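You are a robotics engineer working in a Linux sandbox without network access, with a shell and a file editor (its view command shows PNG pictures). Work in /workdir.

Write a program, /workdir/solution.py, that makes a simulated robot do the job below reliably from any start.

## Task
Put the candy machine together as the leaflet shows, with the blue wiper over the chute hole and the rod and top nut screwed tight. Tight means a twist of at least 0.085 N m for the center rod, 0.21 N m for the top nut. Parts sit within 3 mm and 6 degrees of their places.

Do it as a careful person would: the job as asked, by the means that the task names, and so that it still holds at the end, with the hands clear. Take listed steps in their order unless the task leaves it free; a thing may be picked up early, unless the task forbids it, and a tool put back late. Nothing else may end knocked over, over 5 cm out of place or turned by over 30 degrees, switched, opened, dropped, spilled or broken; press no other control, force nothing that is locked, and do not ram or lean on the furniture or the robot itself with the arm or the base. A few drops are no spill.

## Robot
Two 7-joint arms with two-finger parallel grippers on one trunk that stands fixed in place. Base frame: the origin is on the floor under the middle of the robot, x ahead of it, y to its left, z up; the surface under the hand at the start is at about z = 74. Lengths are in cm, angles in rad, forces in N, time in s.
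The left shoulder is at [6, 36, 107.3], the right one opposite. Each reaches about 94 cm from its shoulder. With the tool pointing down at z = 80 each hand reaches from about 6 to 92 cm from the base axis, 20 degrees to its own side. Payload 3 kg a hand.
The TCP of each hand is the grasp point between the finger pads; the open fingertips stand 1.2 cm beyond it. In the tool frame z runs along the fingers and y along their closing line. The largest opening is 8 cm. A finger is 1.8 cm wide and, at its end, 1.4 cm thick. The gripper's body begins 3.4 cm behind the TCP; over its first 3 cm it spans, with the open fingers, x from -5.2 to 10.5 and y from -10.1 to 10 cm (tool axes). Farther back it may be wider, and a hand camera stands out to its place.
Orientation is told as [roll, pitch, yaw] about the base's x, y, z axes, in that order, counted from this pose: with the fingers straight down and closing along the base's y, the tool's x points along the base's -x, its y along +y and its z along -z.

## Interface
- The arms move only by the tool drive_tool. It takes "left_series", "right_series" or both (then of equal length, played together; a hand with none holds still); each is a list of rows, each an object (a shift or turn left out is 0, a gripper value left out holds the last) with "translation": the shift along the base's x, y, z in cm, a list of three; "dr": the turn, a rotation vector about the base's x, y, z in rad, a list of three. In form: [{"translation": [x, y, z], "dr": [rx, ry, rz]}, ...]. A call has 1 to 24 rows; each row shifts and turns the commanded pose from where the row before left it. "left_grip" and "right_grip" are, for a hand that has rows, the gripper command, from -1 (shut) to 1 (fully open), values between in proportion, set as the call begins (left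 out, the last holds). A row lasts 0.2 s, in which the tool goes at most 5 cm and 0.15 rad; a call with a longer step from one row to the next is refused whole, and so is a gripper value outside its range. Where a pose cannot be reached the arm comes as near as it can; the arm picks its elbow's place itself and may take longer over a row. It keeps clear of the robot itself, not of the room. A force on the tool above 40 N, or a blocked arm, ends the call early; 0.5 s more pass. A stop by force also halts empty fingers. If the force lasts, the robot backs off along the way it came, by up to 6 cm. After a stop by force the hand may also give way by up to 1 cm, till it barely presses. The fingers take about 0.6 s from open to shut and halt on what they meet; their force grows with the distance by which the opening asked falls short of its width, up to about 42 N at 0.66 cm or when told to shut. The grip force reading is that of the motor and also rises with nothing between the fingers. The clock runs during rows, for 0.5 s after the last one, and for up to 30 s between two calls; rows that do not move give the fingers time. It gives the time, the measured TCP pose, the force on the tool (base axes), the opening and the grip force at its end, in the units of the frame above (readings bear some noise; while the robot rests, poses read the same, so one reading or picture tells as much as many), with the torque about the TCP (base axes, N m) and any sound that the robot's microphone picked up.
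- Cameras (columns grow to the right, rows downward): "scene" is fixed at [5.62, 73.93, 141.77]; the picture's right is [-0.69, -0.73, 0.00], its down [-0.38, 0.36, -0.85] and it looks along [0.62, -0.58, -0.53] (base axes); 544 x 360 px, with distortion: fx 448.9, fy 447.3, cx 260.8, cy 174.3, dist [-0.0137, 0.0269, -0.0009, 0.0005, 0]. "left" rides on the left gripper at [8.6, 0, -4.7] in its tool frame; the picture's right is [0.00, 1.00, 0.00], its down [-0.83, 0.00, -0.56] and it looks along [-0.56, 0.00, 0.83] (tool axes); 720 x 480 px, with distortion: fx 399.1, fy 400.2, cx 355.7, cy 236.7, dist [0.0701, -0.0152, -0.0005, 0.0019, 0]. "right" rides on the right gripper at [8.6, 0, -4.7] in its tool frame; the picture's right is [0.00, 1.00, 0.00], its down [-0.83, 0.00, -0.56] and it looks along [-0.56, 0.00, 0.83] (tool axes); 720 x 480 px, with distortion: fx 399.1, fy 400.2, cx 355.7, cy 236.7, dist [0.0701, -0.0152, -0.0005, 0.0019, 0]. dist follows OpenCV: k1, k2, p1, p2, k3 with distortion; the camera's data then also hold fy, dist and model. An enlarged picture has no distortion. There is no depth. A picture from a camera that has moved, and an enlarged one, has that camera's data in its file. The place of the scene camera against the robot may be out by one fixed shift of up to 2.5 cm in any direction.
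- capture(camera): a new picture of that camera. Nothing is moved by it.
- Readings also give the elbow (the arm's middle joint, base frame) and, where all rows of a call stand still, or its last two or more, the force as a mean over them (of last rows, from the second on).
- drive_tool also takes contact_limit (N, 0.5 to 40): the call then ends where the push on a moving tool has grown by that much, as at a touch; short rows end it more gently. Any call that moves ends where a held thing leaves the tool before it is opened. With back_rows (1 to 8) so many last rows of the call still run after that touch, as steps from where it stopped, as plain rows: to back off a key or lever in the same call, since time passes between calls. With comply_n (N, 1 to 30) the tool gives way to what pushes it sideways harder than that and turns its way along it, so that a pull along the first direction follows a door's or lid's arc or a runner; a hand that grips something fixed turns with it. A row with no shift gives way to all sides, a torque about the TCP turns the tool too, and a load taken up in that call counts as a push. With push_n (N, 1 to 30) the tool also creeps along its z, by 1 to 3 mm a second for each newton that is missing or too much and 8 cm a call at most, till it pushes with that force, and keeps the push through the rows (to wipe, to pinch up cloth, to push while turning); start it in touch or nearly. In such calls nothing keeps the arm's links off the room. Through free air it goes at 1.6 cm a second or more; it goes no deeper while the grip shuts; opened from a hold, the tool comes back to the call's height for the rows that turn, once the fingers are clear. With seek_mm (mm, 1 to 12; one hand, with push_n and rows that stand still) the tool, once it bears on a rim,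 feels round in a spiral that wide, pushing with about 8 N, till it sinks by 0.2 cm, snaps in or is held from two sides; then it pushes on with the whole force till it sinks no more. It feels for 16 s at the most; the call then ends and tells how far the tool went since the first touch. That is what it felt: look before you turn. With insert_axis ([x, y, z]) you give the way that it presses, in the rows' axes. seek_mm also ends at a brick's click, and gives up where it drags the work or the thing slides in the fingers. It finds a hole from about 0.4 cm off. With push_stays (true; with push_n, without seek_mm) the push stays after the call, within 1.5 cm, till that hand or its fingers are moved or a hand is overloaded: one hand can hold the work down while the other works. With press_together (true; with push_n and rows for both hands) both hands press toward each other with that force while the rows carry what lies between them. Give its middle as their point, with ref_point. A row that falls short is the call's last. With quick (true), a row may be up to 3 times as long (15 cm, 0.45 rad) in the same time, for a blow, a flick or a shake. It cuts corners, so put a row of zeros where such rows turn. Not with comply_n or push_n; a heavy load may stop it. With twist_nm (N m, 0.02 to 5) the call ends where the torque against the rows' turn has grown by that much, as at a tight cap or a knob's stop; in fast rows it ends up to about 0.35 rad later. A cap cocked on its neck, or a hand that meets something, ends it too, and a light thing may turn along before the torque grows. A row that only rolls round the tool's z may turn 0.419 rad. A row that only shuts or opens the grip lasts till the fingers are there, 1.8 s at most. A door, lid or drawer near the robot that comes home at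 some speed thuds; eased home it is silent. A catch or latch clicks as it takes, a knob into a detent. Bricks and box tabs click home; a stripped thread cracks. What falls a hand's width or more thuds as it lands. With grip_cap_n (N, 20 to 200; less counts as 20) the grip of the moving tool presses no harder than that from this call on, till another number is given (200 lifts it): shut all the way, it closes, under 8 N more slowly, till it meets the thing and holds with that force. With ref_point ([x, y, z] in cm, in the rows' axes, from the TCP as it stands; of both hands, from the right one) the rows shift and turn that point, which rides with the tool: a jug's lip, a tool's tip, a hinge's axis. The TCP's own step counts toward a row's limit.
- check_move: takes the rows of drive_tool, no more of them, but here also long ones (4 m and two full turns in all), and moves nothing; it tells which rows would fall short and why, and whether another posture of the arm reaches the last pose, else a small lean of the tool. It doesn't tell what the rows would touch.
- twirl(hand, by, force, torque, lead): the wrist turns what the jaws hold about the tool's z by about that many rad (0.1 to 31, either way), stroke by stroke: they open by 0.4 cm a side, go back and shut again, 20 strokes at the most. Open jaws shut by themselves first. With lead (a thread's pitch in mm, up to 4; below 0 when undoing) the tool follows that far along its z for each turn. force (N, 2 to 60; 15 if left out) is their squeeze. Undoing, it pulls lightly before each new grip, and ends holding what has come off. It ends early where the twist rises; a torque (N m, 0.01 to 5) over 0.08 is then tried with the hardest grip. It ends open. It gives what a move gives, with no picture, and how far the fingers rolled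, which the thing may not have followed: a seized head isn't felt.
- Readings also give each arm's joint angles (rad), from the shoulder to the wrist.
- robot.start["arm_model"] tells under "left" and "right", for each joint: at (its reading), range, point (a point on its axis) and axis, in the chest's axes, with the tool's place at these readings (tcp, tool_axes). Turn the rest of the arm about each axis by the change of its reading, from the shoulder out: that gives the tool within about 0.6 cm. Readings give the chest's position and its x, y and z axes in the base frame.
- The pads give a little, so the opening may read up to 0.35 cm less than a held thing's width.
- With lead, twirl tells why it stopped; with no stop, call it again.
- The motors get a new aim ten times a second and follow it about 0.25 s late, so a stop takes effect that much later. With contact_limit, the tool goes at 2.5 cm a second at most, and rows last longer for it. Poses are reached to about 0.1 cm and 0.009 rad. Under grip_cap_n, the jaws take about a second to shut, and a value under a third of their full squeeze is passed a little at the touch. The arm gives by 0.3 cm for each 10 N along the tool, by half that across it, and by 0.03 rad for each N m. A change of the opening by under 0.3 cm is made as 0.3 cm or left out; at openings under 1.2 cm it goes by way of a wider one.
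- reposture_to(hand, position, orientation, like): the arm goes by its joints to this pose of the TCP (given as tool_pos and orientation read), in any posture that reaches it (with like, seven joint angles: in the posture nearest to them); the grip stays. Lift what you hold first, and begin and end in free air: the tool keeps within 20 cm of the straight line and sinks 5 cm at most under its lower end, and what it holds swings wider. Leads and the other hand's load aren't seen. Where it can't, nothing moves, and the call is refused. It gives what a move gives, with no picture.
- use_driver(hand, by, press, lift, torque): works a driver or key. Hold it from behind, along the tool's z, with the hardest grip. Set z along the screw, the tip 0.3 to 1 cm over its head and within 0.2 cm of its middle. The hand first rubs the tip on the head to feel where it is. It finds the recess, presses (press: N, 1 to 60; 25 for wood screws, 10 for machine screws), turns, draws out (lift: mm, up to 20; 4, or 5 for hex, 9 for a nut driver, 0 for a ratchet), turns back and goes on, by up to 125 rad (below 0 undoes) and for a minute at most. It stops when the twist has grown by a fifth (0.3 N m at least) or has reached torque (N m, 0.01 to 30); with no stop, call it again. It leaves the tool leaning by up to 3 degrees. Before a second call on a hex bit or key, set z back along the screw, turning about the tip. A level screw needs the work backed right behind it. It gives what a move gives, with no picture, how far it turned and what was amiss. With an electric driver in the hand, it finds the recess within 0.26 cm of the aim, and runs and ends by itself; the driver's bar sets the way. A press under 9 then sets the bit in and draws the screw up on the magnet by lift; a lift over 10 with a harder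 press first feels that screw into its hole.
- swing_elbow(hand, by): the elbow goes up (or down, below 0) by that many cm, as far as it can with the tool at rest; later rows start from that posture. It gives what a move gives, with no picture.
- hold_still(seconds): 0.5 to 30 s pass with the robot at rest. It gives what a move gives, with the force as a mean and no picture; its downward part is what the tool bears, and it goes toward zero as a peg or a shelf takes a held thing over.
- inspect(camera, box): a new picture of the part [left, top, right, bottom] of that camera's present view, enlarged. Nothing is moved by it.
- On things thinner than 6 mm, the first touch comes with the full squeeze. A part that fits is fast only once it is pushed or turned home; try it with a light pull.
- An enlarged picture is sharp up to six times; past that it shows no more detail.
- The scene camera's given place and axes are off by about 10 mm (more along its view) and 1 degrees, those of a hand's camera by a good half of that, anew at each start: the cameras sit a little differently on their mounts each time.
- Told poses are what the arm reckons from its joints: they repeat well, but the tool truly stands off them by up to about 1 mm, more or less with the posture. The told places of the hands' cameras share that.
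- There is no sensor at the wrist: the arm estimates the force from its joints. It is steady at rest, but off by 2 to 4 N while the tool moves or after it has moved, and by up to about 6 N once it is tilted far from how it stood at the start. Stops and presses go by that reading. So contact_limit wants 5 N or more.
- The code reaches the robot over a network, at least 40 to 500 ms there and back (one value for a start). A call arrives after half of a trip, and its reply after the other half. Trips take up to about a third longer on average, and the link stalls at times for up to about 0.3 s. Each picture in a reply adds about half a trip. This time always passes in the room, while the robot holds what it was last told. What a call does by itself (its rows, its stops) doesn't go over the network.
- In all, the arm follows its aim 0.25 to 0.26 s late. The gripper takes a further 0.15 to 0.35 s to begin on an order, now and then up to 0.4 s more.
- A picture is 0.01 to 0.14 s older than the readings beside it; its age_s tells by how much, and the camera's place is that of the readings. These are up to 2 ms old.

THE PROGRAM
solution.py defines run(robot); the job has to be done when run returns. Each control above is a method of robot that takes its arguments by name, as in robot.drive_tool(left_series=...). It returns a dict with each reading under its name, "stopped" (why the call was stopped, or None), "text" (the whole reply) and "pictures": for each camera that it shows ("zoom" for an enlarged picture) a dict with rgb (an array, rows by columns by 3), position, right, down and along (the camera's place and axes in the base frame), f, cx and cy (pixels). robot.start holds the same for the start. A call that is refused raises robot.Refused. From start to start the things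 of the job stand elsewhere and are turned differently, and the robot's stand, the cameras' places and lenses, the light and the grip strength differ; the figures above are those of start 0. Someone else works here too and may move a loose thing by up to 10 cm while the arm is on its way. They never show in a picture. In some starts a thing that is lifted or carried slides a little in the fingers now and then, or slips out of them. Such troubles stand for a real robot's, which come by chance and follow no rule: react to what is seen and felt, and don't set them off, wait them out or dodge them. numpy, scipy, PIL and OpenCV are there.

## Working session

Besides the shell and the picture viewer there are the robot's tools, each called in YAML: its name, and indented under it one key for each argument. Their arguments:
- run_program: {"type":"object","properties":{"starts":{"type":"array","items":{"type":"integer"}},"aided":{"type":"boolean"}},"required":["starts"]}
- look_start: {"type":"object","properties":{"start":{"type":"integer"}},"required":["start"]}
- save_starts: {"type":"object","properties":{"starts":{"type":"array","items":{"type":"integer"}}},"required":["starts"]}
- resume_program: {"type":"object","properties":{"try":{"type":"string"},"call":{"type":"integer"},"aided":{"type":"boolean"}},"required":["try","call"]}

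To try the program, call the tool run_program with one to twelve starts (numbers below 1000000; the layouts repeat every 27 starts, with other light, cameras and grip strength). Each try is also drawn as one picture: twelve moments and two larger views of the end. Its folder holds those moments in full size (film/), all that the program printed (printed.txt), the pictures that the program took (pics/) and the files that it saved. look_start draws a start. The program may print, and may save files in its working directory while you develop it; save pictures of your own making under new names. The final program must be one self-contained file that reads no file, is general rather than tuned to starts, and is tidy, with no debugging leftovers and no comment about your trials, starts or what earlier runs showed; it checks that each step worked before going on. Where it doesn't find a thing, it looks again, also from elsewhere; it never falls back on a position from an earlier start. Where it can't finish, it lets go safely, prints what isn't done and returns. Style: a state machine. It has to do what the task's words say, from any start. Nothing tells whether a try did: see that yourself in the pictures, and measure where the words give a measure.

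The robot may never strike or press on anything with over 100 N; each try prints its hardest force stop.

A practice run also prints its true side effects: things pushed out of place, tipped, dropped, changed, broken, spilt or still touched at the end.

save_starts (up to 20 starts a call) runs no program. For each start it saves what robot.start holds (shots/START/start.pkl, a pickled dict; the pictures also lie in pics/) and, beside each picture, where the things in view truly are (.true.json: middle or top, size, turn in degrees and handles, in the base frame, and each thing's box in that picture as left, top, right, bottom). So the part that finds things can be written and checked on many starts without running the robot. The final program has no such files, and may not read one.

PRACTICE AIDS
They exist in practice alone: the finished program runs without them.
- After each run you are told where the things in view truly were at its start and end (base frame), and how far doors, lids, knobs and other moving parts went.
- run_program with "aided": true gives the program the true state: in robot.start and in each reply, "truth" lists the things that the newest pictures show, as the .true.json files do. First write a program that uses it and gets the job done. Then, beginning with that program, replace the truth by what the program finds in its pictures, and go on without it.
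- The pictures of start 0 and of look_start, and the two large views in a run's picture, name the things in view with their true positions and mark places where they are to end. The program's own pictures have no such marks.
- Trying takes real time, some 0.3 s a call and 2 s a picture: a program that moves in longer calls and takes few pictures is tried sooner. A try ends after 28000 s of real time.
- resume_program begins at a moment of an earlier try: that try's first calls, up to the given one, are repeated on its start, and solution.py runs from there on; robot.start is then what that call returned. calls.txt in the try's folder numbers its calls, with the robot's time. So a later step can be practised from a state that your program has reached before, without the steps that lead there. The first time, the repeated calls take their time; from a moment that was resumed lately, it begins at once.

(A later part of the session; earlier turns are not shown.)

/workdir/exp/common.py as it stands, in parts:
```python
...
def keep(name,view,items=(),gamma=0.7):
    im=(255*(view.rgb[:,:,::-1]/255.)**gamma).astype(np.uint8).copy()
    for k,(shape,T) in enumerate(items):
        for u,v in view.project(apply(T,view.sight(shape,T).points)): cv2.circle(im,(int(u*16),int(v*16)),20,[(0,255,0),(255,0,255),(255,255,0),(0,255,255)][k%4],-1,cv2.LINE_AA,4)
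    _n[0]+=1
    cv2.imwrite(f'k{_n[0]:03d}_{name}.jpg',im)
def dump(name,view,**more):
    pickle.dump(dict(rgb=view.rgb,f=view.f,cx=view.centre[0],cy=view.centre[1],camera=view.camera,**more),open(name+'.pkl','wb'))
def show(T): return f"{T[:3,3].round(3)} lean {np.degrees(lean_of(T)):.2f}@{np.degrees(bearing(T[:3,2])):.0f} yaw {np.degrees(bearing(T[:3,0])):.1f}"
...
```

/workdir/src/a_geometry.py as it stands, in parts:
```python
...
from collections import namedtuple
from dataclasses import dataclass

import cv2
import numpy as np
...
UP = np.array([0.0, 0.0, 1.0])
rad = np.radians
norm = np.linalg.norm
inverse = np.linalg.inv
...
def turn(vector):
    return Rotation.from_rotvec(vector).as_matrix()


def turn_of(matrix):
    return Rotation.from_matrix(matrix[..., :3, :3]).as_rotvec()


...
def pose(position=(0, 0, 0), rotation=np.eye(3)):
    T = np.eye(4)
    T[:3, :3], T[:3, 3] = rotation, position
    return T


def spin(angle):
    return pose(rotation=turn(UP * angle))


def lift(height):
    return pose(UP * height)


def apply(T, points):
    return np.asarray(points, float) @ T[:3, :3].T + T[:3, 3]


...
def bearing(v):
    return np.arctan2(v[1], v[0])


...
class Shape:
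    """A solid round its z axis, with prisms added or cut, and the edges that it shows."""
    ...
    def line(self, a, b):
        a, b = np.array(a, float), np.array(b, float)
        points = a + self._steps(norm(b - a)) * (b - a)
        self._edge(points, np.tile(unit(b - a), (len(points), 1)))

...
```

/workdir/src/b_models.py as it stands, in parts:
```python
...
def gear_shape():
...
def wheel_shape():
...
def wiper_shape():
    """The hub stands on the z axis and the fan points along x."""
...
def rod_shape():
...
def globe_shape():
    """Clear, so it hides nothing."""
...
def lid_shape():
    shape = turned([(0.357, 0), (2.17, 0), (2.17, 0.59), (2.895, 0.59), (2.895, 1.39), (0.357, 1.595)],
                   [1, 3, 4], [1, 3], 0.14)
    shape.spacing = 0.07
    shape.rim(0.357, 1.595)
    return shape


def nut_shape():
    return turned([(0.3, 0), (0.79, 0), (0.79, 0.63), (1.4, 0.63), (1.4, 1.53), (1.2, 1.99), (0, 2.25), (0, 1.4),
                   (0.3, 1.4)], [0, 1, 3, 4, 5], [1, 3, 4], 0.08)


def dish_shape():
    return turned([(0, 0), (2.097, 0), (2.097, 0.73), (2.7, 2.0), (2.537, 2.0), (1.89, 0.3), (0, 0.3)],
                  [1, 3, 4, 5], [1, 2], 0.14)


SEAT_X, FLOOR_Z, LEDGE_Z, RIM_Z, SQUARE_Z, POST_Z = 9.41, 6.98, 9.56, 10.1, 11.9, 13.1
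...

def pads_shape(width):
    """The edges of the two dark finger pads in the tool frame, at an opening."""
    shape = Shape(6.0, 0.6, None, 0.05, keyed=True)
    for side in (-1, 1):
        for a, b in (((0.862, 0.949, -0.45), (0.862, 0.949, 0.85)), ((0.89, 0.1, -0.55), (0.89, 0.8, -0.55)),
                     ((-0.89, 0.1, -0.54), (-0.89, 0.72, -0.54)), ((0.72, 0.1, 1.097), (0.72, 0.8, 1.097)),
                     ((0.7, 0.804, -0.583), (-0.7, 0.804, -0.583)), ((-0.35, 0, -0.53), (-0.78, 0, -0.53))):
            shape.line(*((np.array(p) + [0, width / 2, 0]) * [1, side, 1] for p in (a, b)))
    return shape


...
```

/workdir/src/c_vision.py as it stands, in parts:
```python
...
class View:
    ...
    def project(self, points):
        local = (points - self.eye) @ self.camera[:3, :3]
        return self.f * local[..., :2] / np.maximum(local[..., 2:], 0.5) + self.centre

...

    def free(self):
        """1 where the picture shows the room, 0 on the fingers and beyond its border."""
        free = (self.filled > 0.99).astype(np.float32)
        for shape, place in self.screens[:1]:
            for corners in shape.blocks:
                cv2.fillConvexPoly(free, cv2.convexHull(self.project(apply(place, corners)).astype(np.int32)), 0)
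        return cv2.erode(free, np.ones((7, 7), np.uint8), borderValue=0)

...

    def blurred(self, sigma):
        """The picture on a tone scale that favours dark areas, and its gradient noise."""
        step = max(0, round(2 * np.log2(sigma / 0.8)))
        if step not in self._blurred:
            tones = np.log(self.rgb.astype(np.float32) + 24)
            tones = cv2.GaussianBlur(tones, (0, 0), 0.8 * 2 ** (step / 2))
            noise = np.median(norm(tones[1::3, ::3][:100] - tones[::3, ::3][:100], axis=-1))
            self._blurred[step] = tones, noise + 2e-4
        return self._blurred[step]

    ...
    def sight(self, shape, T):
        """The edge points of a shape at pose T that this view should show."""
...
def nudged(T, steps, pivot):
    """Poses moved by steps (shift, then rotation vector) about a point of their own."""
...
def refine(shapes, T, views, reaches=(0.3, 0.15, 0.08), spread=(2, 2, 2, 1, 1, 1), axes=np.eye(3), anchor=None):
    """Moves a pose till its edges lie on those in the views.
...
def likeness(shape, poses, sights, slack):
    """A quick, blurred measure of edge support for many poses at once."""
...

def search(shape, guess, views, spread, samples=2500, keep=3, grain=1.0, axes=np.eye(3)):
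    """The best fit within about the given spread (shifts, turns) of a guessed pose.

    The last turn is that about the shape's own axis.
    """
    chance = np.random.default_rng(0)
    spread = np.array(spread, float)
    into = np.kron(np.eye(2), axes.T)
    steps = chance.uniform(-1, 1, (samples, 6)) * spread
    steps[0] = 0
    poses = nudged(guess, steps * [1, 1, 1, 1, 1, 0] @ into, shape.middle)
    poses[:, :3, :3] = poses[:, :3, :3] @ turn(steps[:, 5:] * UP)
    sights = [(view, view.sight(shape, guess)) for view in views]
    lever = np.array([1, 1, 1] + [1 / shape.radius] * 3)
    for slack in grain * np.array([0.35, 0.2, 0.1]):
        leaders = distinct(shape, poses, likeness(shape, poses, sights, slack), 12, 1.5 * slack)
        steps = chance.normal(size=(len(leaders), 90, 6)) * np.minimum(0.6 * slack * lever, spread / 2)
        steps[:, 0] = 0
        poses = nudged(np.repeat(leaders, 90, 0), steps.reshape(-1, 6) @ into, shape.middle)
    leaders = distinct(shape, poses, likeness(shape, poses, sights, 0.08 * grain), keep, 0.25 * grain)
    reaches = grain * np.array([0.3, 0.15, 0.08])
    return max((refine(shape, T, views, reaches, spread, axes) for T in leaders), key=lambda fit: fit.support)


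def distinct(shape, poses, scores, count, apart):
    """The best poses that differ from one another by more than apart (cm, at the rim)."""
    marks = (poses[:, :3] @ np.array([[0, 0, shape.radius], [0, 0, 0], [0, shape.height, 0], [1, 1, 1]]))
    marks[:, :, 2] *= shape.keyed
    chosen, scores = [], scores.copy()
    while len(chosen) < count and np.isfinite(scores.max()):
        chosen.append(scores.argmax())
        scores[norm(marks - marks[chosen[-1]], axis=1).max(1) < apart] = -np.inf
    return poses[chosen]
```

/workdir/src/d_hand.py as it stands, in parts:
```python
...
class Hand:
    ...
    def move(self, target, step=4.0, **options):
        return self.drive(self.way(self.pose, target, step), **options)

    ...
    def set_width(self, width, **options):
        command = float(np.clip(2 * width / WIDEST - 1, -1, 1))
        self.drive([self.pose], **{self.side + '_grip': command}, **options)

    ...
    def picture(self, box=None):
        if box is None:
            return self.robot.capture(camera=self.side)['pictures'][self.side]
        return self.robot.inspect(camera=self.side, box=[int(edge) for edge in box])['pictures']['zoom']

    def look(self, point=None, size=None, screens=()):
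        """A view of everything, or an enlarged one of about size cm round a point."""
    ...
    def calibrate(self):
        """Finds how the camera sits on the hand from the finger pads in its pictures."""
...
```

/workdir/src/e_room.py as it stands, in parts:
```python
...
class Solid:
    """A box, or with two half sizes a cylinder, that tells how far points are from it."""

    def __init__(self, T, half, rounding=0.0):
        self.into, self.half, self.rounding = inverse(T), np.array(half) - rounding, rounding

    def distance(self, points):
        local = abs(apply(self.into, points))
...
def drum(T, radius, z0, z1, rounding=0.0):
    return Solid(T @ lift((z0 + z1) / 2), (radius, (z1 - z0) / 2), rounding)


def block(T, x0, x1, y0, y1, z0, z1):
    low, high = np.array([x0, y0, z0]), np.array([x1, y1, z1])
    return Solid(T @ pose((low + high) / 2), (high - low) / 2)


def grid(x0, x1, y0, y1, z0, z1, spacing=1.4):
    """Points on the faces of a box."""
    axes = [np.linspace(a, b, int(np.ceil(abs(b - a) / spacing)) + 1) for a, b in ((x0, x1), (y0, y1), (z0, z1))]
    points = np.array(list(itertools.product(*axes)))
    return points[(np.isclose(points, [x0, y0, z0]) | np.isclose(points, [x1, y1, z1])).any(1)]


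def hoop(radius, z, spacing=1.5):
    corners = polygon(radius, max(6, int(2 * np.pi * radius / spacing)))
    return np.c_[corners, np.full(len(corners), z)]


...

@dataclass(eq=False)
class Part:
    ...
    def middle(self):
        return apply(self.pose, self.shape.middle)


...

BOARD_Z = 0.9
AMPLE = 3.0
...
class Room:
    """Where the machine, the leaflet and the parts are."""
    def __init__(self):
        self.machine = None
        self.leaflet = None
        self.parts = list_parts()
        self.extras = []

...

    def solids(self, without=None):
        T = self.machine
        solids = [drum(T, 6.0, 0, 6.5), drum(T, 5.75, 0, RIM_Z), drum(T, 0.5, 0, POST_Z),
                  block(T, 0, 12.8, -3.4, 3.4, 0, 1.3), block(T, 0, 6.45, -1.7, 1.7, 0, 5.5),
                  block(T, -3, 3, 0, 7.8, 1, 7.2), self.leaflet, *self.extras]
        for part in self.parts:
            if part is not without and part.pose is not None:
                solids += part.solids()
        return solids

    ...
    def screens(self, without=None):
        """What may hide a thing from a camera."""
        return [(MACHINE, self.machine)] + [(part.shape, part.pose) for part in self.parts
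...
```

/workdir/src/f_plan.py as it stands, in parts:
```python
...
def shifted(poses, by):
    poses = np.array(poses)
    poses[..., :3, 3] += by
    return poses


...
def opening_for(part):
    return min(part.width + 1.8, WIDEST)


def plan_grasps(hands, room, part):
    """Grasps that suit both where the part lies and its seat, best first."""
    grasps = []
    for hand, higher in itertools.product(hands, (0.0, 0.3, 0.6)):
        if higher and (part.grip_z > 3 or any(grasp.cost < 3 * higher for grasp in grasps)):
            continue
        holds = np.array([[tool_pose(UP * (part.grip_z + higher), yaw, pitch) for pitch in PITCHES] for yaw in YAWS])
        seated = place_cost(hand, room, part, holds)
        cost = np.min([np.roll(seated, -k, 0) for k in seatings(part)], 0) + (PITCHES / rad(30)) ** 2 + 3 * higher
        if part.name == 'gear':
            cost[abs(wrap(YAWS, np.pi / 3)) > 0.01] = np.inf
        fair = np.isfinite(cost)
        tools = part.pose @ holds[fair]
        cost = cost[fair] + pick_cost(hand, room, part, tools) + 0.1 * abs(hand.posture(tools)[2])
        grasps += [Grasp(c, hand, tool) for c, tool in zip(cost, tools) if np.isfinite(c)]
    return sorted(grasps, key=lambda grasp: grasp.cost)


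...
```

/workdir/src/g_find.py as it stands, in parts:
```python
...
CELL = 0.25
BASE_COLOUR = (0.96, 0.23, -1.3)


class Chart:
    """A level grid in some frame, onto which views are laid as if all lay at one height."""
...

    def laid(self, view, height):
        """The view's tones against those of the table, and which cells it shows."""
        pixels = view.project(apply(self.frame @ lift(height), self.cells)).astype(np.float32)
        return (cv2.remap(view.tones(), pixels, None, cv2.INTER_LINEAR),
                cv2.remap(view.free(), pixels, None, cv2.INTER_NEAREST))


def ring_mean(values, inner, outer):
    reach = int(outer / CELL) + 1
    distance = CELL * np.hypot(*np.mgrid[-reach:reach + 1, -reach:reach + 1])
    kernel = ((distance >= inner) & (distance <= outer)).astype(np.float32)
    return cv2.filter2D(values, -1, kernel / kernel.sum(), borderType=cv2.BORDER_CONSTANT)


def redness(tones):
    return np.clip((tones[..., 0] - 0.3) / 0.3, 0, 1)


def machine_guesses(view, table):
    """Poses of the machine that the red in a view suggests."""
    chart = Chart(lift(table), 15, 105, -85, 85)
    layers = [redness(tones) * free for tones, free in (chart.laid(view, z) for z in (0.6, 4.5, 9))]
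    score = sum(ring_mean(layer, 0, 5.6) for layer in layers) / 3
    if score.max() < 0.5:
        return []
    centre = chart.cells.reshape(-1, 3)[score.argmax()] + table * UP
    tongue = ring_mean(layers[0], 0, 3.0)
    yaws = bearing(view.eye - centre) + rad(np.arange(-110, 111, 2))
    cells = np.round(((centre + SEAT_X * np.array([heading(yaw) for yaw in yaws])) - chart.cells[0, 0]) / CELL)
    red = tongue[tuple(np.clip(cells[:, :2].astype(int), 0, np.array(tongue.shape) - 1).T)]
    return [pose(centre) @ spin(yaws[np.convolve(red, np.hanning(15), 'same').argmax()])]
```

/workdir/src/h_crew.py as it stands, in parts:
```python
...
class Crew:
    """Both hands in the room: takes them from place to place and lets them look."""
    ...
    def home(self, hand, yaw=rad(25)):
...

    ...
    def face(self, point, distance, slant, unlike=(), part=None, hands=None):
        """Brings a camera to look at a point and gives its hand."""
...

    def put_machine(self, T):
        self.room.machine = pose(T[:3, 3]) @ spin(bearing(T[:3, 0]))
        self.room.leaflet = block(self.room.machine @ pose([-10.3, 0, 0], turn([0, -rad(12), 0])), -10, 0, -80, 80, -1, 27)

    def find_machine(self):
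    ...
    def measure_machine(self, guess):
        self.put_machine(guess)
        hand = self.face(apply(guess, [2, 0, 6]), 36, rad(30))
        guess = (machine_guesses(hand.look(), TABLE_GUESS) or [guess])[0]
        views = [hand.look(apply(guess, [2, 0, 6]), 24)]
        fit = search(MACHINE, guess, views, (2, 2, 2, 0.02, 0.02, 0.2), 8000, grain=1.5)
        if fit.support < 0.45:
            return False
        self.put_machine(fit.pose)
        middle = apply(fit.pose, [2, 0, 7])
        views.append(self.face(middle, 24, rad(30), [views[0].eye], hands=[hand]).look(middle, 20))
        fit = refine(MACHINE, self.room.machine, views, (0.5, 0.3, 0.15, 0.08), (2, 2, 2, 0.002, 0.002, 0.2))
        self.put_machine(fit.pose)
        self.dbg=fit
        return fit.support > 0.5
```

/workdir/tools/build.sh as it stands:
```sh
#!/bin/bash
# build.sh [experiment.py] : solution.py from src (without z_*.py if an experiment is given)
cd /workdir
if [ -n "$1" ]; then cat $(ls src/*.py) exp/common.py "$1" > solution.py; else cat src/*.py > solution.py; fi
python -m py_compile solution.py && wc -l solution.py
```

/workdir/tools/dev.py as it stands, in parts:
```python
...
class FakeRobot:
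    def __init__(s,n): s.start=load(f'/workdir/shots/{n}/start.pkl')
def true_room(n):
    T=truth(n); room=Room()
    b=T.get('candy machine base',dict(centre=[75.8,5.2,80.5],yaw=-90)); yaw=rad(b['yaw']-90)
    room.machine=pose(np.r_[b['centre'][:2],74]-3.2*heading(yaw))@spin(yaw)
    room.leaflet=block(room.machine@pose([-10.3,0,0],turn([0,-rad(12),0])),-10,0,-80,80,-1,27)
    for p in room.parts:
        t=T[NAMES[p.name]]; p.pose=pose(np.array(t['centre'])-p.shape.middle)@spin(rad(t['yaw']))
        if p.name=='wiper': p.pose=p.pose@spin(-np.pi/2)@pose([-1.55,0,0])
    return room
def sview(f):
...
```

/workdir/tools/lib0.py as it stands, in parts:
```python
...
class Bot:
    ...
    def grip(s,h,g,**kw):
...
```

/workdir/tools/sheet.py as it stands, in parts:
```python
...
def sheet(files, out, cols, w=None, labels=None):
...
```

View /tmp/a.png

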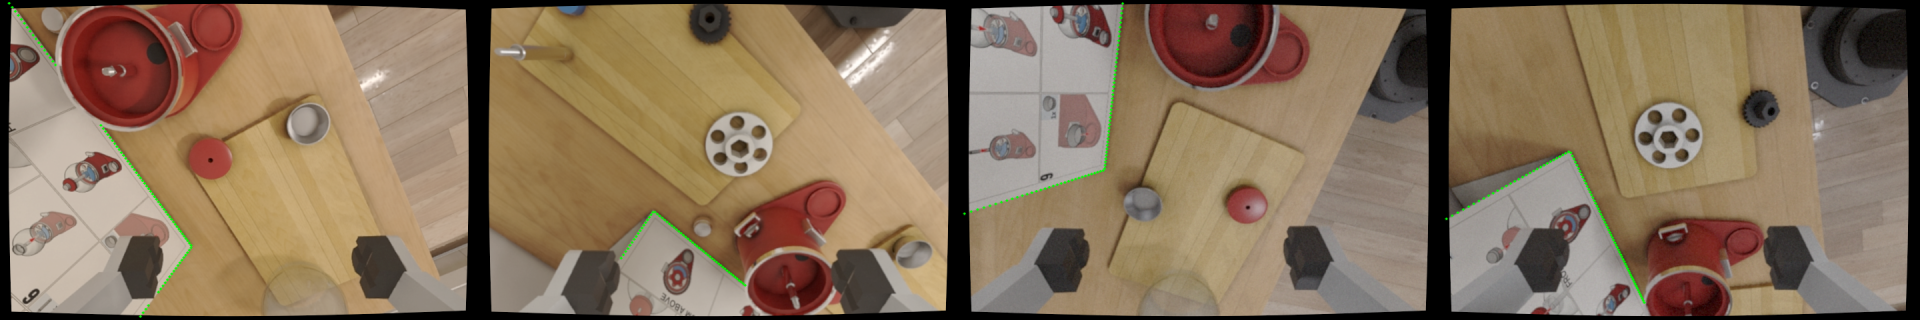

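```bash
cd /workdir
python - <<'E'
s=open('src/e_room.py').read()
s=s.replace('''        self.into, self.half, self.rounding = inverse(T), np.array(half) - rounding, rounding
''','''        self.into, self.half, self.rounding = inverse(T), np.array(half) - rounding, rounding
        self.corners = apply(T, corners)
''').replace("def __init__(self, T, half, rounding=0.0):","def __init__(self, T, half, corners, rounding=0.0):")
s=s.replace('''    return Solid(T @ lift((z0 + z1) / 2), (radius, (z1 - z0) / 2), rounding)
''','''    half = (z1 - z0) / 2
    corners = [hoop(radius - rounding * (1 - np.cos(a)), side * (half - rounding * (1 - np.sin(a))), 0.5)
               for side in (-1, 1) for a in (0, 0.5, 1)]
    return Solid(T @ lift(z0 + half), (radius, half), np.concatenate(corners), rounding)
''')
s=s.replace('''    return Solid(T @ pose((low + high) / 2), (high - low) / 2)
''','''    half = (high - low) / 2
    return Solid(T @ pose(low + half), half, half * list(itertools.product((-1, 1), repeat=3)))
''')
s=s.replace('''        self.leaflet = None
''','''        self.leaflet = []
''').replace("self.leaflet, *self.extras]","*self.leaflet, *self.extras]")
s=s.replace('''    def solids(self, without=None):
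        T = self.machine''','''    def put_leaflet(self, T, half_width):
        leaning = T @ pose(rotation=turn([0, -LEAFLET_LEAN, 0]))
        self.leaflet = [block(leaning, -1.5, 0.1, -half_width, half_width, 0, 30.3),
                        block(T, -15.5, -7, -half_width, half_width, 0, 12), block(T, -7, -3, -half_width, half_width, 0, 5)]

    def solids(self, without=None):
        T = self.machine''')
open('src/e_room.py','w').write(s)
s=open('src/b_models.py').read()
s=s.replace('''def pads_shape(width):''','''LEAFLET_LEAN, LEAFLET_HALF = rad(30), 21.0


def leaflet_shape():
    """Its foot lies along y, and it faces x."""
    shape = Shape(LEAFLET_HALF, 1.0, None, 0.6, keyed=True)
    top = 29.7 * np.array([-np.sin(LEAFLET_LEAN), 0, np.cos(LEAFLET_LEAN)])
    left, right = np.array([[0, -LEAFLET_HALF, 0.3], [0, LEAFLET_HALF, 0.3]])
    for a, b in itertools.pairwise([left + top, left, right, right + top]):
        shape.line(a, b)
    return shape


def pads_shape(width):''')
open('src/b_models.py','w').write(s)
s=open('src/h_crew.py').read()
s=s.replace("self.room.leaflet = block(self.room.machine @ pose([-10.3, 0, 0], turn([0, -rad(12), 0])), -10, 0, -80, 80, -1, 27)","self.room.put_leaflet(self.room.machine @ pose([-9, 0, 0]), 40)")
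open('src/h_crew.py','w').write(s)
s=open('src/c_vision.py').read()
a=s.index('    def free(self):'); b=s.index('    def blurred(')
s=s[:a]+'''    def free(self, hulls=()):
        """1 where the picture shows the room; 0 on the fingers, on the hulls and beyond its border."""
        free = (self.filled > 0.99).astype(np.float32)
        fingers = [apply(place, corners) for shape, place in self.screens[:1] for corners in shape.blocks]
        for corners in [*fingers, *hulls]:
            cv2.fillConvexPoly(free, cv2.convexHull(self.project(corners).astype(np.int32)), 0)
        return cv2.erode(free, np.ones((7, 7), np.uint8), borderValue=0)

    @cached_property
    def tones(self):
        """Redness, blueness and brightness as logarithms, against those of the wood in the picture."""
        red, green, blue = np.moveaxis(np.log(cv2.GaussianBlur(self.rgb.astype(np.float32), (0, 0), 0.8) + 4), -1, 0)
        tones = np.stack([red - green, blue - green, green], -1)
        sample = tones[::6, ::6][self.free()[::6, ::6] > 0]
        yellowness = sample[:, 0].clip(max=0.3) - sample[:, 1]
        return tones - np.median(sample[yellowness > np.percentile(yellowness, 80) - 0.2], 0)

'''+s[b:]
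open('src/c_vision.py','w').write(s)
s=open('src/a_geometry.py').read()
s=s.replace("from dataclasses import dataclass\n","from dataclasses import dataclass\nfrom functools import cached_property\n")
open('src/a_geometry.py','w').write(s)
s=open('src/g_find.py').read()
a=s.index('    def laid('); b=s.index('def ring_mean')
s=s[:a]+'''    def laid(self, view, layer, height):
        """A layer of the view's size as it lies on the grid."""
        pixels = view.project(apply(self.frame @ lift(height), self.cells)).astype(np.float32)
        return cv2.remap(layer.astype(np.float32), pixels, None, cv2.INTER_LINEAR)


'''+s[b:]
s=s.replace('''def redness(tones):
    return np.clip((tones[..., 0] - 0.3) / 0.3, 0, 1)


''','').replace("BASE_COLOUR = (0.96, 0.23, -1.3)\n","")
s=s.replace("layers = [redness(tones) * free for tones, free in (chart.laid(view, z) for z in (0.6, 4.5, 9))]","red = np.clip((view.tones[..., 0] - 0.3) / 0.3, 0, 1) * view.free()\n    layers = [chart.laid(view, red, z) for z in (0.6, 4.5, 9)]")
s+='''def tinted(view, colour):
    """For each pixel, how much more it is like a colour than like wood."""
    colour = np.array(colour)
    off = (((view.tones - colour) / (0.25 * abs(colour) + [0.1, 0.1, 0.4])) ** 2).sum(-1)
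    wood = ((view.tones / [0.08, 0.13, 0.5]) ** 2).sum(-1)
    return 1 / (1 + np.exp(np.minimum(off - np.minimum(wood, 7), 30)))


def patches(room, views, part, radius, height, count=3):
    """The places, best first, where all views show a patch of the part's colour and size."""
    chart = Chart(room.machine, -24, 24, -60, 66)
    hulls = [solid.corners for solid in room.solids(part)]
    total, weight = 0.0, 0.25
    for view in views:
        free = view.free(hulls)
        tint, free = (chart.laid(view, layer, height) for layer in (tinted(view, part.colour) * free, free))
        seen = ring_mean(free, 0, radius)
        inside = ring_mean(tint, 0, radius) / np.maximum(seen, 0.3)
        outside = ring_mean(tint, radius + 0.5, radius + 1.7) / np.maximum(ring_mean(free, radius + 0.5, radius + 1.7), 0.3)
        total, weight = total + seen * (inside - outside), weight + seen
    score, found = total / weight, []
    while len(found) < count and score.max() > 0.08:
        best = chart.cells.reshape(-1, 3)[score.argmax()]
        found.append((float(score.max()), apply(room.machine, best + height * UP)))
        score[norm(chart.cells - best, axis=-1) < radius + 2] = 0
    return found


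'''
open('src/g_find.py','w').write(s)
s=open('tools/dev.py').read()
s=s.replace("room.leaflet=block(room.machine@pose([-10.3,0,0],turn([0,-rad(12),0])),-10,0,-80,80,-1,27)","room.put_leaflet(room.machine@pose([-10.3,0,0]),28)")
open('tools/dev.py','w').write(s)
E
cat > /tmp/a.py <<'E'
from dev import *
ims=[]
SZ=dict(wiper=(2.6,1.2),lid=(2.8,2.1),gear=(2.3,1.7),wheel=(4.3,2.0),dish=(2.6,2.5),globe=(6.3,5.8),nut=(1.3,2.1),rod=(0.5,10.0))
for n in (0,1):
    V=[sview(f'/workdir/runs/009_start{n}/s{k}.pkl') for k in range(4)]; M=V[0].d['machine']; TR=true_room(n)
    room=Room(); room.machine=M
    t=time.time(); f=search(leaflet_shape(),M@pose([-10.4,0,0]),V,(1.5,14,0.2,0.002,0.002,0.08),6000,grain=2.5,axes=M[:3,:3]); D=inverse(M)@f.pose; print(D[:3,3],np.degrees(turn_of(D)),f.support,time.time()-t)
    room.put_leaflet(f.pose,21.3)
    for name,(r,z) in SZ.items():
        p=[q for q in room.parts if q.name==name][0]; tp=[q for q in TR.parts if q.name==name][0]
        t=time.time(); P=patches(room,V,p,r,z); print(name,[(round(s,2),(c-tp.middle())[:2].round(1)) for s,c in P],round(time.time()-t,2))
        p.pose=tp.pose
        if n==1 and name in('wheel','globe','nut','rod'): ims.append((255*tinted(V[3 if name!='globe' else 0],p.colour)).astype(np.uint8)[...,None].repeat(3,2))
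sheet(ims,'/tmp/a.png',4,480)
E
tools/py /tmp/a.py
```

```text
[-10.062  -3.181   0.513] [-0.031 -0.091 -1.306] 0.660573951521639 0.9406118392944336
wiper [(0.62, array([-1.8, -0.9])), (0.4, array([-8.5, 57.8])), (0.13, array([-1.7, 23.4]))] 0.2
lid [(0.79, array([-0. , -0.2])), (0.36, array([  7.6, -16.3])), (0.24, array([-23.2, -47.6]))] 0.16
gear [(0.86, array([ 0.2, -0.2])), (0.57, array([ 0.8, 44.8])), (0.49, array([11.1, 73.9]))] 0.16
wheel [(0.67, array([ 0.1, -0.5])), (0.41, array([ 4.1, 60. ])), (0.35, array([ 9.3, 72.6]))] 0.16
dish [(0.6, array([0.2, 0.1])), (0.43, array([ 9.8, 28.5])), (0.42, array([  6.1, -81.6]))] 0.16
globe [(0.6, array([0.1, 0.4])), (0.29, array([-20.8,  -8.2])), (0.25, array([ 5.5, 15.2]))] 0.21
nut [(0.8, array([-0.1, -0.4])), (0.5, array([-14.4, -55.2])), (0.47, array([-28.7, -18.6]))] 0.17
rod [(0.75, array([-0.1, -0.2])), (0.66, array([18.7, -3.6])), (0.52, array([ 11.8, -21.9]))] 0.14
[-10.179   0.216   0.403] [-0.232  0.135  2.315] 0.8683588929897692 0.8998873233795166
wiper [(0.63, array([-1.2, -1.5])), (0.31, array([54.8, 35.8])), (0.27, array([10.3, 17.9]))] 0.18
lid [(0.77, array([ 0.1, -0. ])), (0.26, array([ -3.9, -29.2])), (0.12, array([-13.4, -23.1]))] 0.15
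gear [(0.82, array([ 0.1, -0.4])), (0.82, array([44.6, 17.9])), (0.47, array([40.6, 50.1]))] 0.15
wheel [(0.64, array([ 0. , -0.2])), (0.43, array([34.5, 25.4])), (0.43, array([70.7, 36.5]))] 0.16
dish [(0.88, array([ 0.2, -0.1])), (0.42, array([-31.6,   4.7])), (0.4, array([-4.2, 31. ]))] 0.15
globe [(0.42, array([ 0. , -0.3])), (0.35, array([ 29.6, -11.2])), (0.3, array([-70., -80.]))] 0.16
nut [(0.77, array([ 0.2, -0.3])), (0.49, array([-18.8, -13.8])), (0.45, array([ -8.8, -23.5]))] 0.15
rod [(0.75, array([-0.4, -0. ])), (0.56, array([16. , 37.9])), (0.52, array([-11.5, -21.2]))] 0.12
```

View /tmp/a.png

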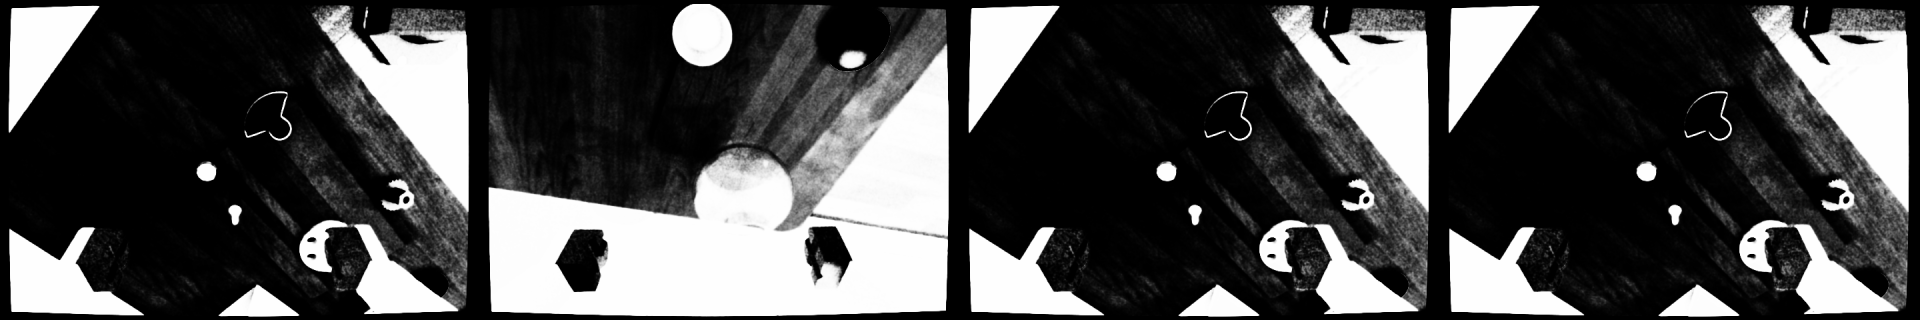

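```bash
cd /workdir; python - <<'E'
s=open('src/c_vision.py').read()
a=s.index('def search('); b=s.index('def distinct(')
s=s[:a]+'''def scatter(shape, guess, spread, samples, axes):
    """Poses within a spread of shifts and turns; the last turn is about the shape's own axis."""
    steps = np.random.default_rng(0).uniform(-1, 1, (samples, 6)) * spread
    steps[0] = 0
    poses = nudged(guess, steps * [1, 1, 1, 1, 1, 0] @ np.kron(np.eye(2), axes.T), shape.middle)
    poses[:, :3, :3] = poses[:, :3, :3] @ turn(steps[:, 5:] * UP)
    return poses


def search(shape, guess, views, spread, samples=2500, keep=3, grain=1.0, axes=np.eye(3)):
    """The best fit within about the given spread of a guessed pose."""
    chance = np.random.default_rng(0)
    spread = np.array(spread, float)
    poses = scatter(shape, guess, spread, samples, axes)
    sights = [(view, view.sight(shape, guess)) for view in views]
    lever = np.array([1, 1, 1] + [1 / shape.radius] * 3)
    for slack in grain * np.array([0.35, 0.2, 0.1]):
        leaders = distinct(shape, poses, likeness(shape, poses, sights, slack), 12, 1.5 * slack)
        steps = chance.normal(size=(len(leaders), 90, 6)) * np.minimum(0.6 * slack * lever, spread / 2)
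        steps[:, 0] = 0
        poses = nudged(np.repeat(leaders, 90, 0), steps.reshape(-1, 6) @ np.kron(np.eye(2), axes.T), shape.middle)
    leaders = distinct(shape, poses, likeness(shape, poses, sights, 0.08 * grain), keep, 0.25 * grain)
    reaches = grain * np.array([0.3, 0.15, 0.08])
    return best_fit(refine(shape, T, views, reaches, spread, axes) for T in leaders)


def search_among(shape, guesses, views, spread, samples=2500):
    """The best fit round the likeliest of several guesses."""
    def promise(guess):
        sights = [(view, view.sight(shape, guess)) for view in views]
        return likeness(shape, scatter(shape, guess, np.array(spread), 700, np.eye(3)), sights, 0.35).max()

    likeliest = sorted(guesses, key=promise)[-3:] if len(guesses) > 3 else guesses
    return best_fit(search(shape, guess, views, spread, samples, 2) for guess in likeliest)


def best_fit(fits):
    return max(fits, key=lambda fit: fit.support)


'''+s[b:]
open('src/c_vision.py','w').write(s)

s=open('src/e_room.py').read()
a=s.index('@dataclass'); b=s.index('BOARD_Z = 0.9')
s=s[:a]+'''Patch = namedtuple('Patch', 'colour radius centre')
Grip = namedtuple('Grip', 'width z force')


@dataclass(eq=False)
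class Part:
    """What is known of a part beforehand, and where it was last seen.

    patch: the spot of colour that it shows. drums: the room that it takes up.
    seat: its place in the machine's frame. turns: how many like positions it has
    in a full turn, 0 if it is round. above: the height from which it is lowered.
    gates: the heights at which a close fit begins.
    """
    name: str
    shape: Shape
    patch: Patch
    drums: list
    grip: Grip
    seat: np.ndarray
    turns: int
    above: float
    gates: tuple
    pose: np.ndarray = None
    placed: bool = False

    def solids(self):
        return [drum(self.pose, *size) for size in self.drums]

    def points(self):
        return np.concatenate([hoop(radius, z) for radius, z0, z1, *_ in self.drums
                               for z in np.linspace(max(z0, 0), z1, int((z1 - z0) / 3) + 2)])

    def middle(self):
        return apply(self.pose, self.shape.middle)

    def size(self):
        return max(2 * self.shape.radius, self.shape.height)


def list_parts():
    """The parts in the leaflet's order."""
    steel = (-0.17, 0.39, 0.0)
    return [
        Part('gear', gear_shape(), Patch((-0.12, 0.33, -1.35), 2.3, (0, 0, 0.9)), [(2.45, 0, 0.8), (1.3, 0, 2.8)],
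             Grip(2.2, 3.1, 40), lift(7.0), 6, 14.0, (SQUARE_Z,)),
        Part('wheel', wheel_shape(), Patch(steel, 4.3, (0, 0, 1.1)), [(4.4, 0, 1.1), (1.86, 0, 2.4)],
             Grip(3.7, 2.7, 40), lift(7.8), 6, 14.0, (9.8,)),
        Part('wiper', wiper_shape(), Patch((-0.82, 0.92, -0.47), 2.6, (2.2, 0, 0.4)), [(4.4, 0, 0.25), (1.3, 0, 1.7)],
             Grip(2.6, 1.9, 40), lift(10.2), 1, 14.0, (SQUARE_Z,)),
        Part('rod', rod_shape(), Patch(steel, 0.5, (0, 0, 9.3)), [(0.7, 0, 8.6), (0.3, 0, 10.9)],
             Grip(1.4, 7.9, 40), lift(SQUARE_Z), 0, 14.0, (POST_Z,)),
        Part('globe', globe_shape(), Patch((-0.12, 0.23, 0.0), 6.3, (0, 0, 5)), [(6.6, -1.3, 10.1, 5.6), (2.7, 9, 11.15)],
             Grip(5.4, 11.3, 25), lift(LEDGE_Z), 0, 24.0, (RIM_Z,)),
        Part('lid', lid_shape(), Patch((0.84, 0.29, -1.0), 2.8, (0, 0, 1.3)), [(2.9, 0, 1.6)],
             Grip(5.8, 1.8, 25), lift(20.1), 0, 23.7, (22.8, 20.7)),
        Part('nut', nut_shape(), Patch(steel, 1.3, (0, 0, 1.4)), [(1.4, 0, 2.3)],
             Grip(2.8, 1.85, 40), lift(21.7), 0, 23.7, (22.8,)),
        Part('dish', dish_shape(), Patch(steel, 2.6, (0, 0, 1.7)), [(2.7, 0, 2.0)],
             Grip(5.4, 2.3, 20), pose([SEAT_X, 0, 0.95]), 0, 3.0, (1.3,))]


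'''+s[b:]
s=s.replace('''    def put_leaflet(''','''    def part(self, name):
        return next(part for part in self.parts if part.name == name)

    def put_leaflet(''')
open('src/e_room.py','w').write(s)
s=open('src/f_plan.py').read()
s=s.replace('part.grip_z','part.grip.z').replace('part.width','part.grip.width')
open('src/f_plan.py','w').write(s)

s=open('src/g_find.py').read()
a=s.index('def tinted(')
s=s[:a]+'''def unlike_wood(view):
    return ((view.tones / [0.08, 0.13, 0.5]) ** 2).sum(-1)


def tinted(view, colour):
    """For each pixel, how much more it is like a colour than like wood."""
    colour = np.array(colour)
    off = (((view.tones - colour) / (0.25 * abs(colour) + [0.1, 0.1, 0.4])) ** 2).sum(-1)
    return 1 / (1 + np.exp(np.minimum(off - np.minimum(unlike_wood(view), 7), 30)))


def patches(room, views, part, radius, height, count=4):
    """Scores and places, best first, of patches of the part's colour and size on wood."""
    chart = Chart(room.machine, -24, 24, -60, 66)
    hulls = [solid.corners for solid in room.solids(part)]
    total, weight = 0.0, 0.25
    for view in views:
        free, tint = view.free(hulls), tinted(view, part.patch.colour)
        layers = (tint * free, np.maximum(tint, 0.7 * (unlike_wood(view) > 7)) * free, free)
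        tint, alien, free = (chart.laid(view, layer, height) for layer in layers)
        seen = ring_mean(free, 0, radius)
        score = ring_mean(tint, 0, radius) / np.maximum(seen, 0.3)
        for inner, outer, share in ((radius + 0.5, radius + 1.7, 0.8), (radius + 1.7, radius + 5, 0.4)):
            score -= share * ring_mean(alien, inner, outer) / np.maximum(ring_mean(free, inner, outer), 0.3)
        total, weight = total + seen * score, weight + seen
    score, found = total / weight, []
    while len(found) < count and score.max() > 0.05:
        best = chart.cells.reshape(-1, 3)[score.argmax()]
        found.append((float(score.max()), apply(room.machine, best + height * UP)))
        score[norm(chart.cells - best, axis=-1) < radius + 2] = 0
    return found


def resting(room, part, point, tilt, yaw):
    """The pose of a part that lies so turned with its patch over a point."""
    T = spin(yaw) @ pose(rotation=turn([0, tilt, 0]))
    shift = point - apply(T, part.patch.centre)
    shift[2] = room.table + BOARD_Z / 2 - apply(T, part.points())[:, 2].min()
    return pose(shift) @ T


def recognise(room, part, point, views):
    """The best fit of a part round a patch: lying flat, leaning, or upside down."""
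    yaws = np.arange(12) * np.pi / 6 if part.turns == 1 else [0.0]
    spin_spread = np.pi / len(yaws) / part.turns if part.turns else 0.001
    tries = [(0, 0.02), (0, 0.2 if part.size() > 10 else 0.45)]
    if part.size() < 10:
        tries.append((np.pi, 0.4))
    fits = []
    for tilt, lean in tries:
        guesses = [resting(room, part, point, tilt, yaw) for yaw in yaws]
        fit = search_among(part.shape, guesses, views, (0.9, 0.9, 0.6, lean, lean, spin_spread), 4000)
        fits.append(refine(part.shape, fit.pose, views, (0.15, 0.08)))
    self_dbg.append(fits)
    return best_fit(fits)


self_dbg=[]
'''
open('src/g_find.py','w').write(s)

s=open('src/h_crew.py').read()
s+='''    def sweep(self, sides, ahead=3.0):
        """Wide views of the table at these places beside the machine."""
        return [self.face(apply(self.room.machine, [ahead, side, 0]), 38, rad(20)).look(screens=self.room.screens()[:1])
                for side in sides]

    def find_leaflet(self, views):
        T = self.room.machine
        fit = search(leaflet_shape(), T @ pose([-10.5, 0, 0]), views, (2, 15, 0.1, 0.002, 0.002, 0.1), 8000,
                     grain=2.5, axes=T[:3, :3])
        if fit.support > 0.45:
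            self.room.put_leaflet(pose([*fit.pose[:2, 3], T[2, 3]]) @ spin(bearing(fit.pose[:3, 0])), LEAFLET_HALF + 0.3)
        return fit

    def close_views(self, part, point, count):
        """Enlarged views of a place from several sides."""
        views = []
        for _ in range(count):
            hand = self.face(point, 22 + part.size(), rad(30), [view.eye for view in views], part)
            views.append(hand.look(point, part.size() + 3.5, self.room.screens(part)))
        return views

    def find_part(self, part, wide_views):
        """Looks closely at the likely patches; tells whether one of them was the part."""
        for _, point in patches(self.room, wide_views, part, part.patch.radius, part.patch.centre[2] + 0.7):
            part.pose = resting(self.room, part, point, 0, 0)
            views = self.close_views(part, part.middle(), 2)
            fit = recognise(self.room, part, point, views)
            self.dbg=(fit,views,point)
            part.pose = fit.pose
            if fit.support > 0.5:
                return True
        part.pose = None
        return False


'''
s=s.replace('''        return fit.support > 0.5


    def sweep''','''        return fit.support > 0.5

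    def sweep''')
open('src/h_crew.py','w').write(s)
E
cat >> exp/common.py <<'E'
def begin(robot):
    c=Crew(robot)
    for h in c.hands:
        h.move(shifted(h.pose,UP*max(0,110-h.pose[2,3]))); h.move(c.home(h))
        s=h.calibrate(); h.set_width(8)
        if s<0.85: print(h.side,'cal',s,h.mount[:3,3])
    c.find_machine(); print('machine',show(c.dbg.pose),round(c.dbg.support,2))
    return c
E
cat > exp/e3.py <<'E'
import sys
def run(robot):
    c=begin(robot); M=c.room.machine; log=open('log.txt','w')
    V=c.sweep([40,16,-16,-40])
    for k,v in enumerate(V): dump(f's{k}',v,tool=v.screens[0][1],width=8.0,machine=M)
    f=c.find_leaflet(V); print('leaflet',show(inverse(M)@f.pose),f.support,file=log); pickle.dump(f.pose,open('leaflet.pkl','wb'))
    for name in ['wiper','lid','gear','wheel','dish','globe','nut','rod']:
        p=c.room.part(name); P=patches(c.room,V,p,p.patch.radius,p.patch.centre[2]+0.7)
        p.pose=resting(c.room,p,P[0][1],0,0); print(name,[round(s,2) for s,_ in P],file=log)
    for name in ['globe','lid','dish','wheel','gear','wiper','nut','rod']:
        p=c.room.part(name); t=time.process_time(); ok=c.find_part(p,V); fit,views,point=c.dbg
        print(name,ok,apply(fit.pose,p.shape.middle).round(2),show(fit.pose),[round(f.support,2) for f in self_dbg[-1]],round(time.process_time()-t,1),file=log)
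        for k,v in enumerate(views): dump(f'{name}{k}',v,tool=v.screens[0][1],width=8.0,machine=M,point=point,fit=fit.pose); keep(name,v,[(p.shape,fit.pose)])
    log.close()
E
tools/build.sh exp/e3.py
```

```text
1397 solution.py
```

run_program:
  starts: [2,14,20]

```text
start 2: the program ran to its end; ended at 214 s after 153 calls; force stops 0; side effects: none; picture: runs/010_start2/film.png
truly, at the start (base frame, cm): drive gear middle [81.4, -18.1, 75.9], turned -108.0 degrees; portion wheel middle [58.2, -5.0, 75.9], turned 99.0 degrees; wiper middle [67.6, -27.1, 75.8], turned -19.0 degrees; globe middle [76.2, 49.1, 80.5], turned 115.0 degrees; globe lid middle [75.7, 28.7, 75.7], turned 142.0 degrees; catch dish middle [61.6, 30.9, 75.9], turned -98.0 degrees; center rod middle [74.8, -27.3, 80.3], turned 0.0 degrees; top nut middle [84.2, -1.5, 75.1], turned 101.0 degrees; wheel board middle [69.8, -16.3, 75.1], turned -90.0 degrees; candy machine base middle [70.8, 10.2, 80.5], turned -90.0 degrees; candy machine handle middle [74.0, 3.4, 78.1], turned to -720.0 degrees (shut -720.0, open 720.0); globe board middle [68.8, 41.0, 74.4], turned -94.0 degrees
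truly, at the end (base frame, cm): drive gear middle [81.4, -18.1, 75.9], turned -108.0 degrees; portion wheel middle [58.2, -5.0, 75.9], turned 99.0 degrees; wiper middle [67.6, -27.1, 75.8], turned -19.0 degrees; globe middle [76.2, 49.1, 80.5], turned 115.0 degrees; globe lid middle [75.7, 28.7, 75.7], turned 142.0 degrees; catch dish middle [61.6, 30.9, 75.9], turned -98.0 degrees; center rod middle [74.8, -27.3, 80.3], turned 0.0 degrees; top nut middle [84.2, -1.5, 75.1], turned 101.0 degrees; wheel board middle [69.8, -16.3, 75.1], turned -90.0 degrees
truly, parts that move: candy machine handle turns from -720 (shut) to 720 (open) degrees: -720 at the start, -720 to -720 on the way, -720 at the end
machine [73.957 10.176 73.91 ] lean 0.24@61 yaw 179.5 0.62

start 14: the program crashed; ended at 108 s after 97 calls; force stops 1, the hardest at 69 N; side effects: none; picture: runs/010_start14/film.png
truly, at the start (base frame, cm): drive gear middle [58.5, -17.8, 75.4], turned 171.0 degrees; portion wheel middle [62.3, -5.1, 76.0], turned 160.0 degrees; wiper middle [61.7, -27.5, 75.6], turned 114.0 degrees; globe middle [72.9, 49.8, 80.5], turned -85.0 degrees; globe lid middle [74.5, 25.7, 75.7], turned 125.0 degrees; catch dish middle [58.5, 28.4, 75.6], turned 105.0 degrees; center rod middle [77.4, -27.7, 80.3], turned -2.0 degrees; top nut middle [79.8, -14.4, 76.0], turned 135.0 degrees; candy machine base middle [70.8, 10.2, 80.5], turned -90.0 degrees; candy machine handle middle [74.0, 3.4, 78.1], turned to -720.0 degrees (shut -720.0, open 720.0); wheel board middle [72.7, -16.5, 75.1], turned -92.0 degrees; globe board middle [71.1, 38.1, 74.4], turned -99.0 degrees
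truly, at the end (base frame, cm): drive gear middle [58.5, -17.8, 75.4], turned 171.0 degrees; portion wheel middle [62.3, -5.1, 76.0], turned 160.0 degrees; wiper middle [61.7, -27.5, 75.6], turned 114.0 degrees; globe middle [72.9, 49.8, 80.5], turned -85.0 degrees; globe lid middle [74.5, 25.7, 75.7], turned 125.0 degrees; catch dish middle [58.5, 28.4, 75.6], turned 105.0 degrees; center rod middle [77.4, -27.7, 80.3], turned -2.0 degrees; top nut middle [79.8, -14.4, 76.0], turned 135.0 degrees; wheel board middle [72.7, -16.5, 75.1], turned -92.0 degrees
truly, parts that move: candy machine handle turns from -720 (shut) to 720 (open) degrees: -720 at the start, -720 to -720 on the way, -720 at the end
machine [73.937 10.221 73.859] lean 0.27@7 yaw 179.8 0.58
Traceback (most recent call last):
  File "solution.py", line 1394, in run
    p=c.room.part(name); t=time.process_time(); ok=c.find_part(p,V); fit,views,point=c.dbg
                                                   ~~~~~~~~~~~^^^^^
  File "solution.py", line 1350, in find_part
    views = self.close_views(part, part.middle(), 2)
  File "solution.py", line 1342, in close_views
    hand = self.face(point, 22 + part.size(), rad(30), [view.eye for view in views], part)
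  File "solution.py", line 1294, in face
    return self.go_to_best(plan_views(hands or self.hands, self.room, point, distance, slant, unlike, part)).hand
           ~~~~~~~~~~~~~~~^^^^^^^^^^^^^^^^^^^^^^^^^^^^^^^^^^^^^^^^^^^^^^^^^^^^^^^^^^^^^^^^^^^^^^^^^^^^^^^^^^
  File "solution.py", line 1288, in go_to_best
    if self.go(option.hand, option.tool, load):
       ~~~~~~~^^^^^^^^^^^^^^^^^^^^^^^^^^^^^^^^
  File "solution.py", line 1273, in go
    raise Trouble(f'the {hand.side} hand was stopped on its way: {stopped}')
<run_path>.Trouble: the right hand was stopped on its way: stopped in row 7 (right hand): the force on the tool passed its limit at 69 N (the readings are from after the stop); the commanded pose is now the measured one

start 20: the program crashed; ended at 107 s after 87 calls; force stops 1, the hardest at 262 N; side effects: none; picture: runs/010_start20/film.png
truly, at the start (base frame, cm): drive gear middle [58.8, -6.6, 75.4], turned -143.0 degrees; portion wheel middle [78.5, -11.3, 76.1], turned 177.0 degrees; wiper middle [59.7, -35.7, 75.8], turned -102.0 degrees; globe middle [62.8, 39.3, 80.5], turned -7.0 degrees; globe lid middle [81.2, 35.4, 75.3], turned -163.0 degrees; catch dish middle [61.1, 19.6, 75.9], turned -14.0 degrees; center rod middle [74.8, -34.3, 80.3], turned -4.0 degrees; top nut middle [80.1, -25.1, 76.0], turned -179.0 degrees; candy machine base middle [70.8, 5.2, 80.5], turned -90.0 degrees; globe board middle [69.4, 31.4, 74.4], turned -94.0 degrees; candy machine handle middle [74.0, -1.6, 78.1], turned to -720.0 degrees (shut -720.0, open 720.0); wheel board middle [70.5, -23.0, 75.1], turned -94.0 degrees; candy machine leaflet middle [94.7, 3.8, 87.3], turned -91.0 degrees
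truly, at the end (base frame, cm): drive gear middle [58.8, -6.6, 75.4], turned -143.0 degrees; portion wheel middle [78.5, -11.3, 76.1], turned 177.0 degrees; wiper middle [59.7, -35.7, 75.8], turned -102.0 degrees; globe middle [62.8, 39.3, 80.5], turned -7.0 degrees; globe lid middle [81.2, 35.4, 75.3], turned -163.0 degrees; catch dish middle [61.1, 19.6, 75.9], turned -14.0 degrees; center rod middle [74.8, -34.3, 80.3], turned -4.0 degrees; top nut middle [80.1, -25.1, 76.0], turned -179.0 degrees; wheel board middle [70.5, -23.0, 75.1], turned -94.0 degrees
truly, parts that move: candy machine handle turns from -720 (shut) to 720 (open) degrees: -720 at the start, -720 to -720 on the way, -720 at the end
machine [73.99   5.18  74.016] lean 0.08@42 yaw -180.0 0.74
Traceback (most recent call last):
  File "solution.py", line 1394, in run
    p=c.room.part(name); t=time.process_time(); ok=c.find_part(p,V); fit,views,point=c.dbg
                                                   ~~~~~~~~~~~^^^^^
  File "solution.py", line 1350, in find_part
    views = self.close_views(part, part.middle(), 2)
  File "solution.py", line 1342, in close_views
    hand = self.face(point, 22 + part.size(), rad(30), [view.eye for view in views], part)
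  File "solution.py", line 1294, in face
    return self.go_to_best(plan_views(hands or self.hands, self.room, point, distance, slant, unlike, part)).hand
           ~~~~~~~~~~~~~~~^^^^^^^^^^^^^^^^^^^^^^^^^^^^^^^^^^^^^^^^^^^^^^^^^^^^^^^^^^^^^^^^^^^^^^^^^^^^^^^^^^
  File "solution.py", line 1288, in go_to_best
    if self.go(option.hand, option.tool, load):
       ~~~~~~~^^^^^^^^^^^^^^^^^^^^^^^^^^^^^^^^
  File "solution.py", line 1273, in go
    raise Trouble(f'the {hand.side} hand was stopped on its way: {stopped}')
<run_path>.Trouble: the right hand was stopped on its way: stopped in row 7 (right hand): the force on the tool passed its limit at 262 N (the readings are from after the stop); the commanded pose is now the measured one
```

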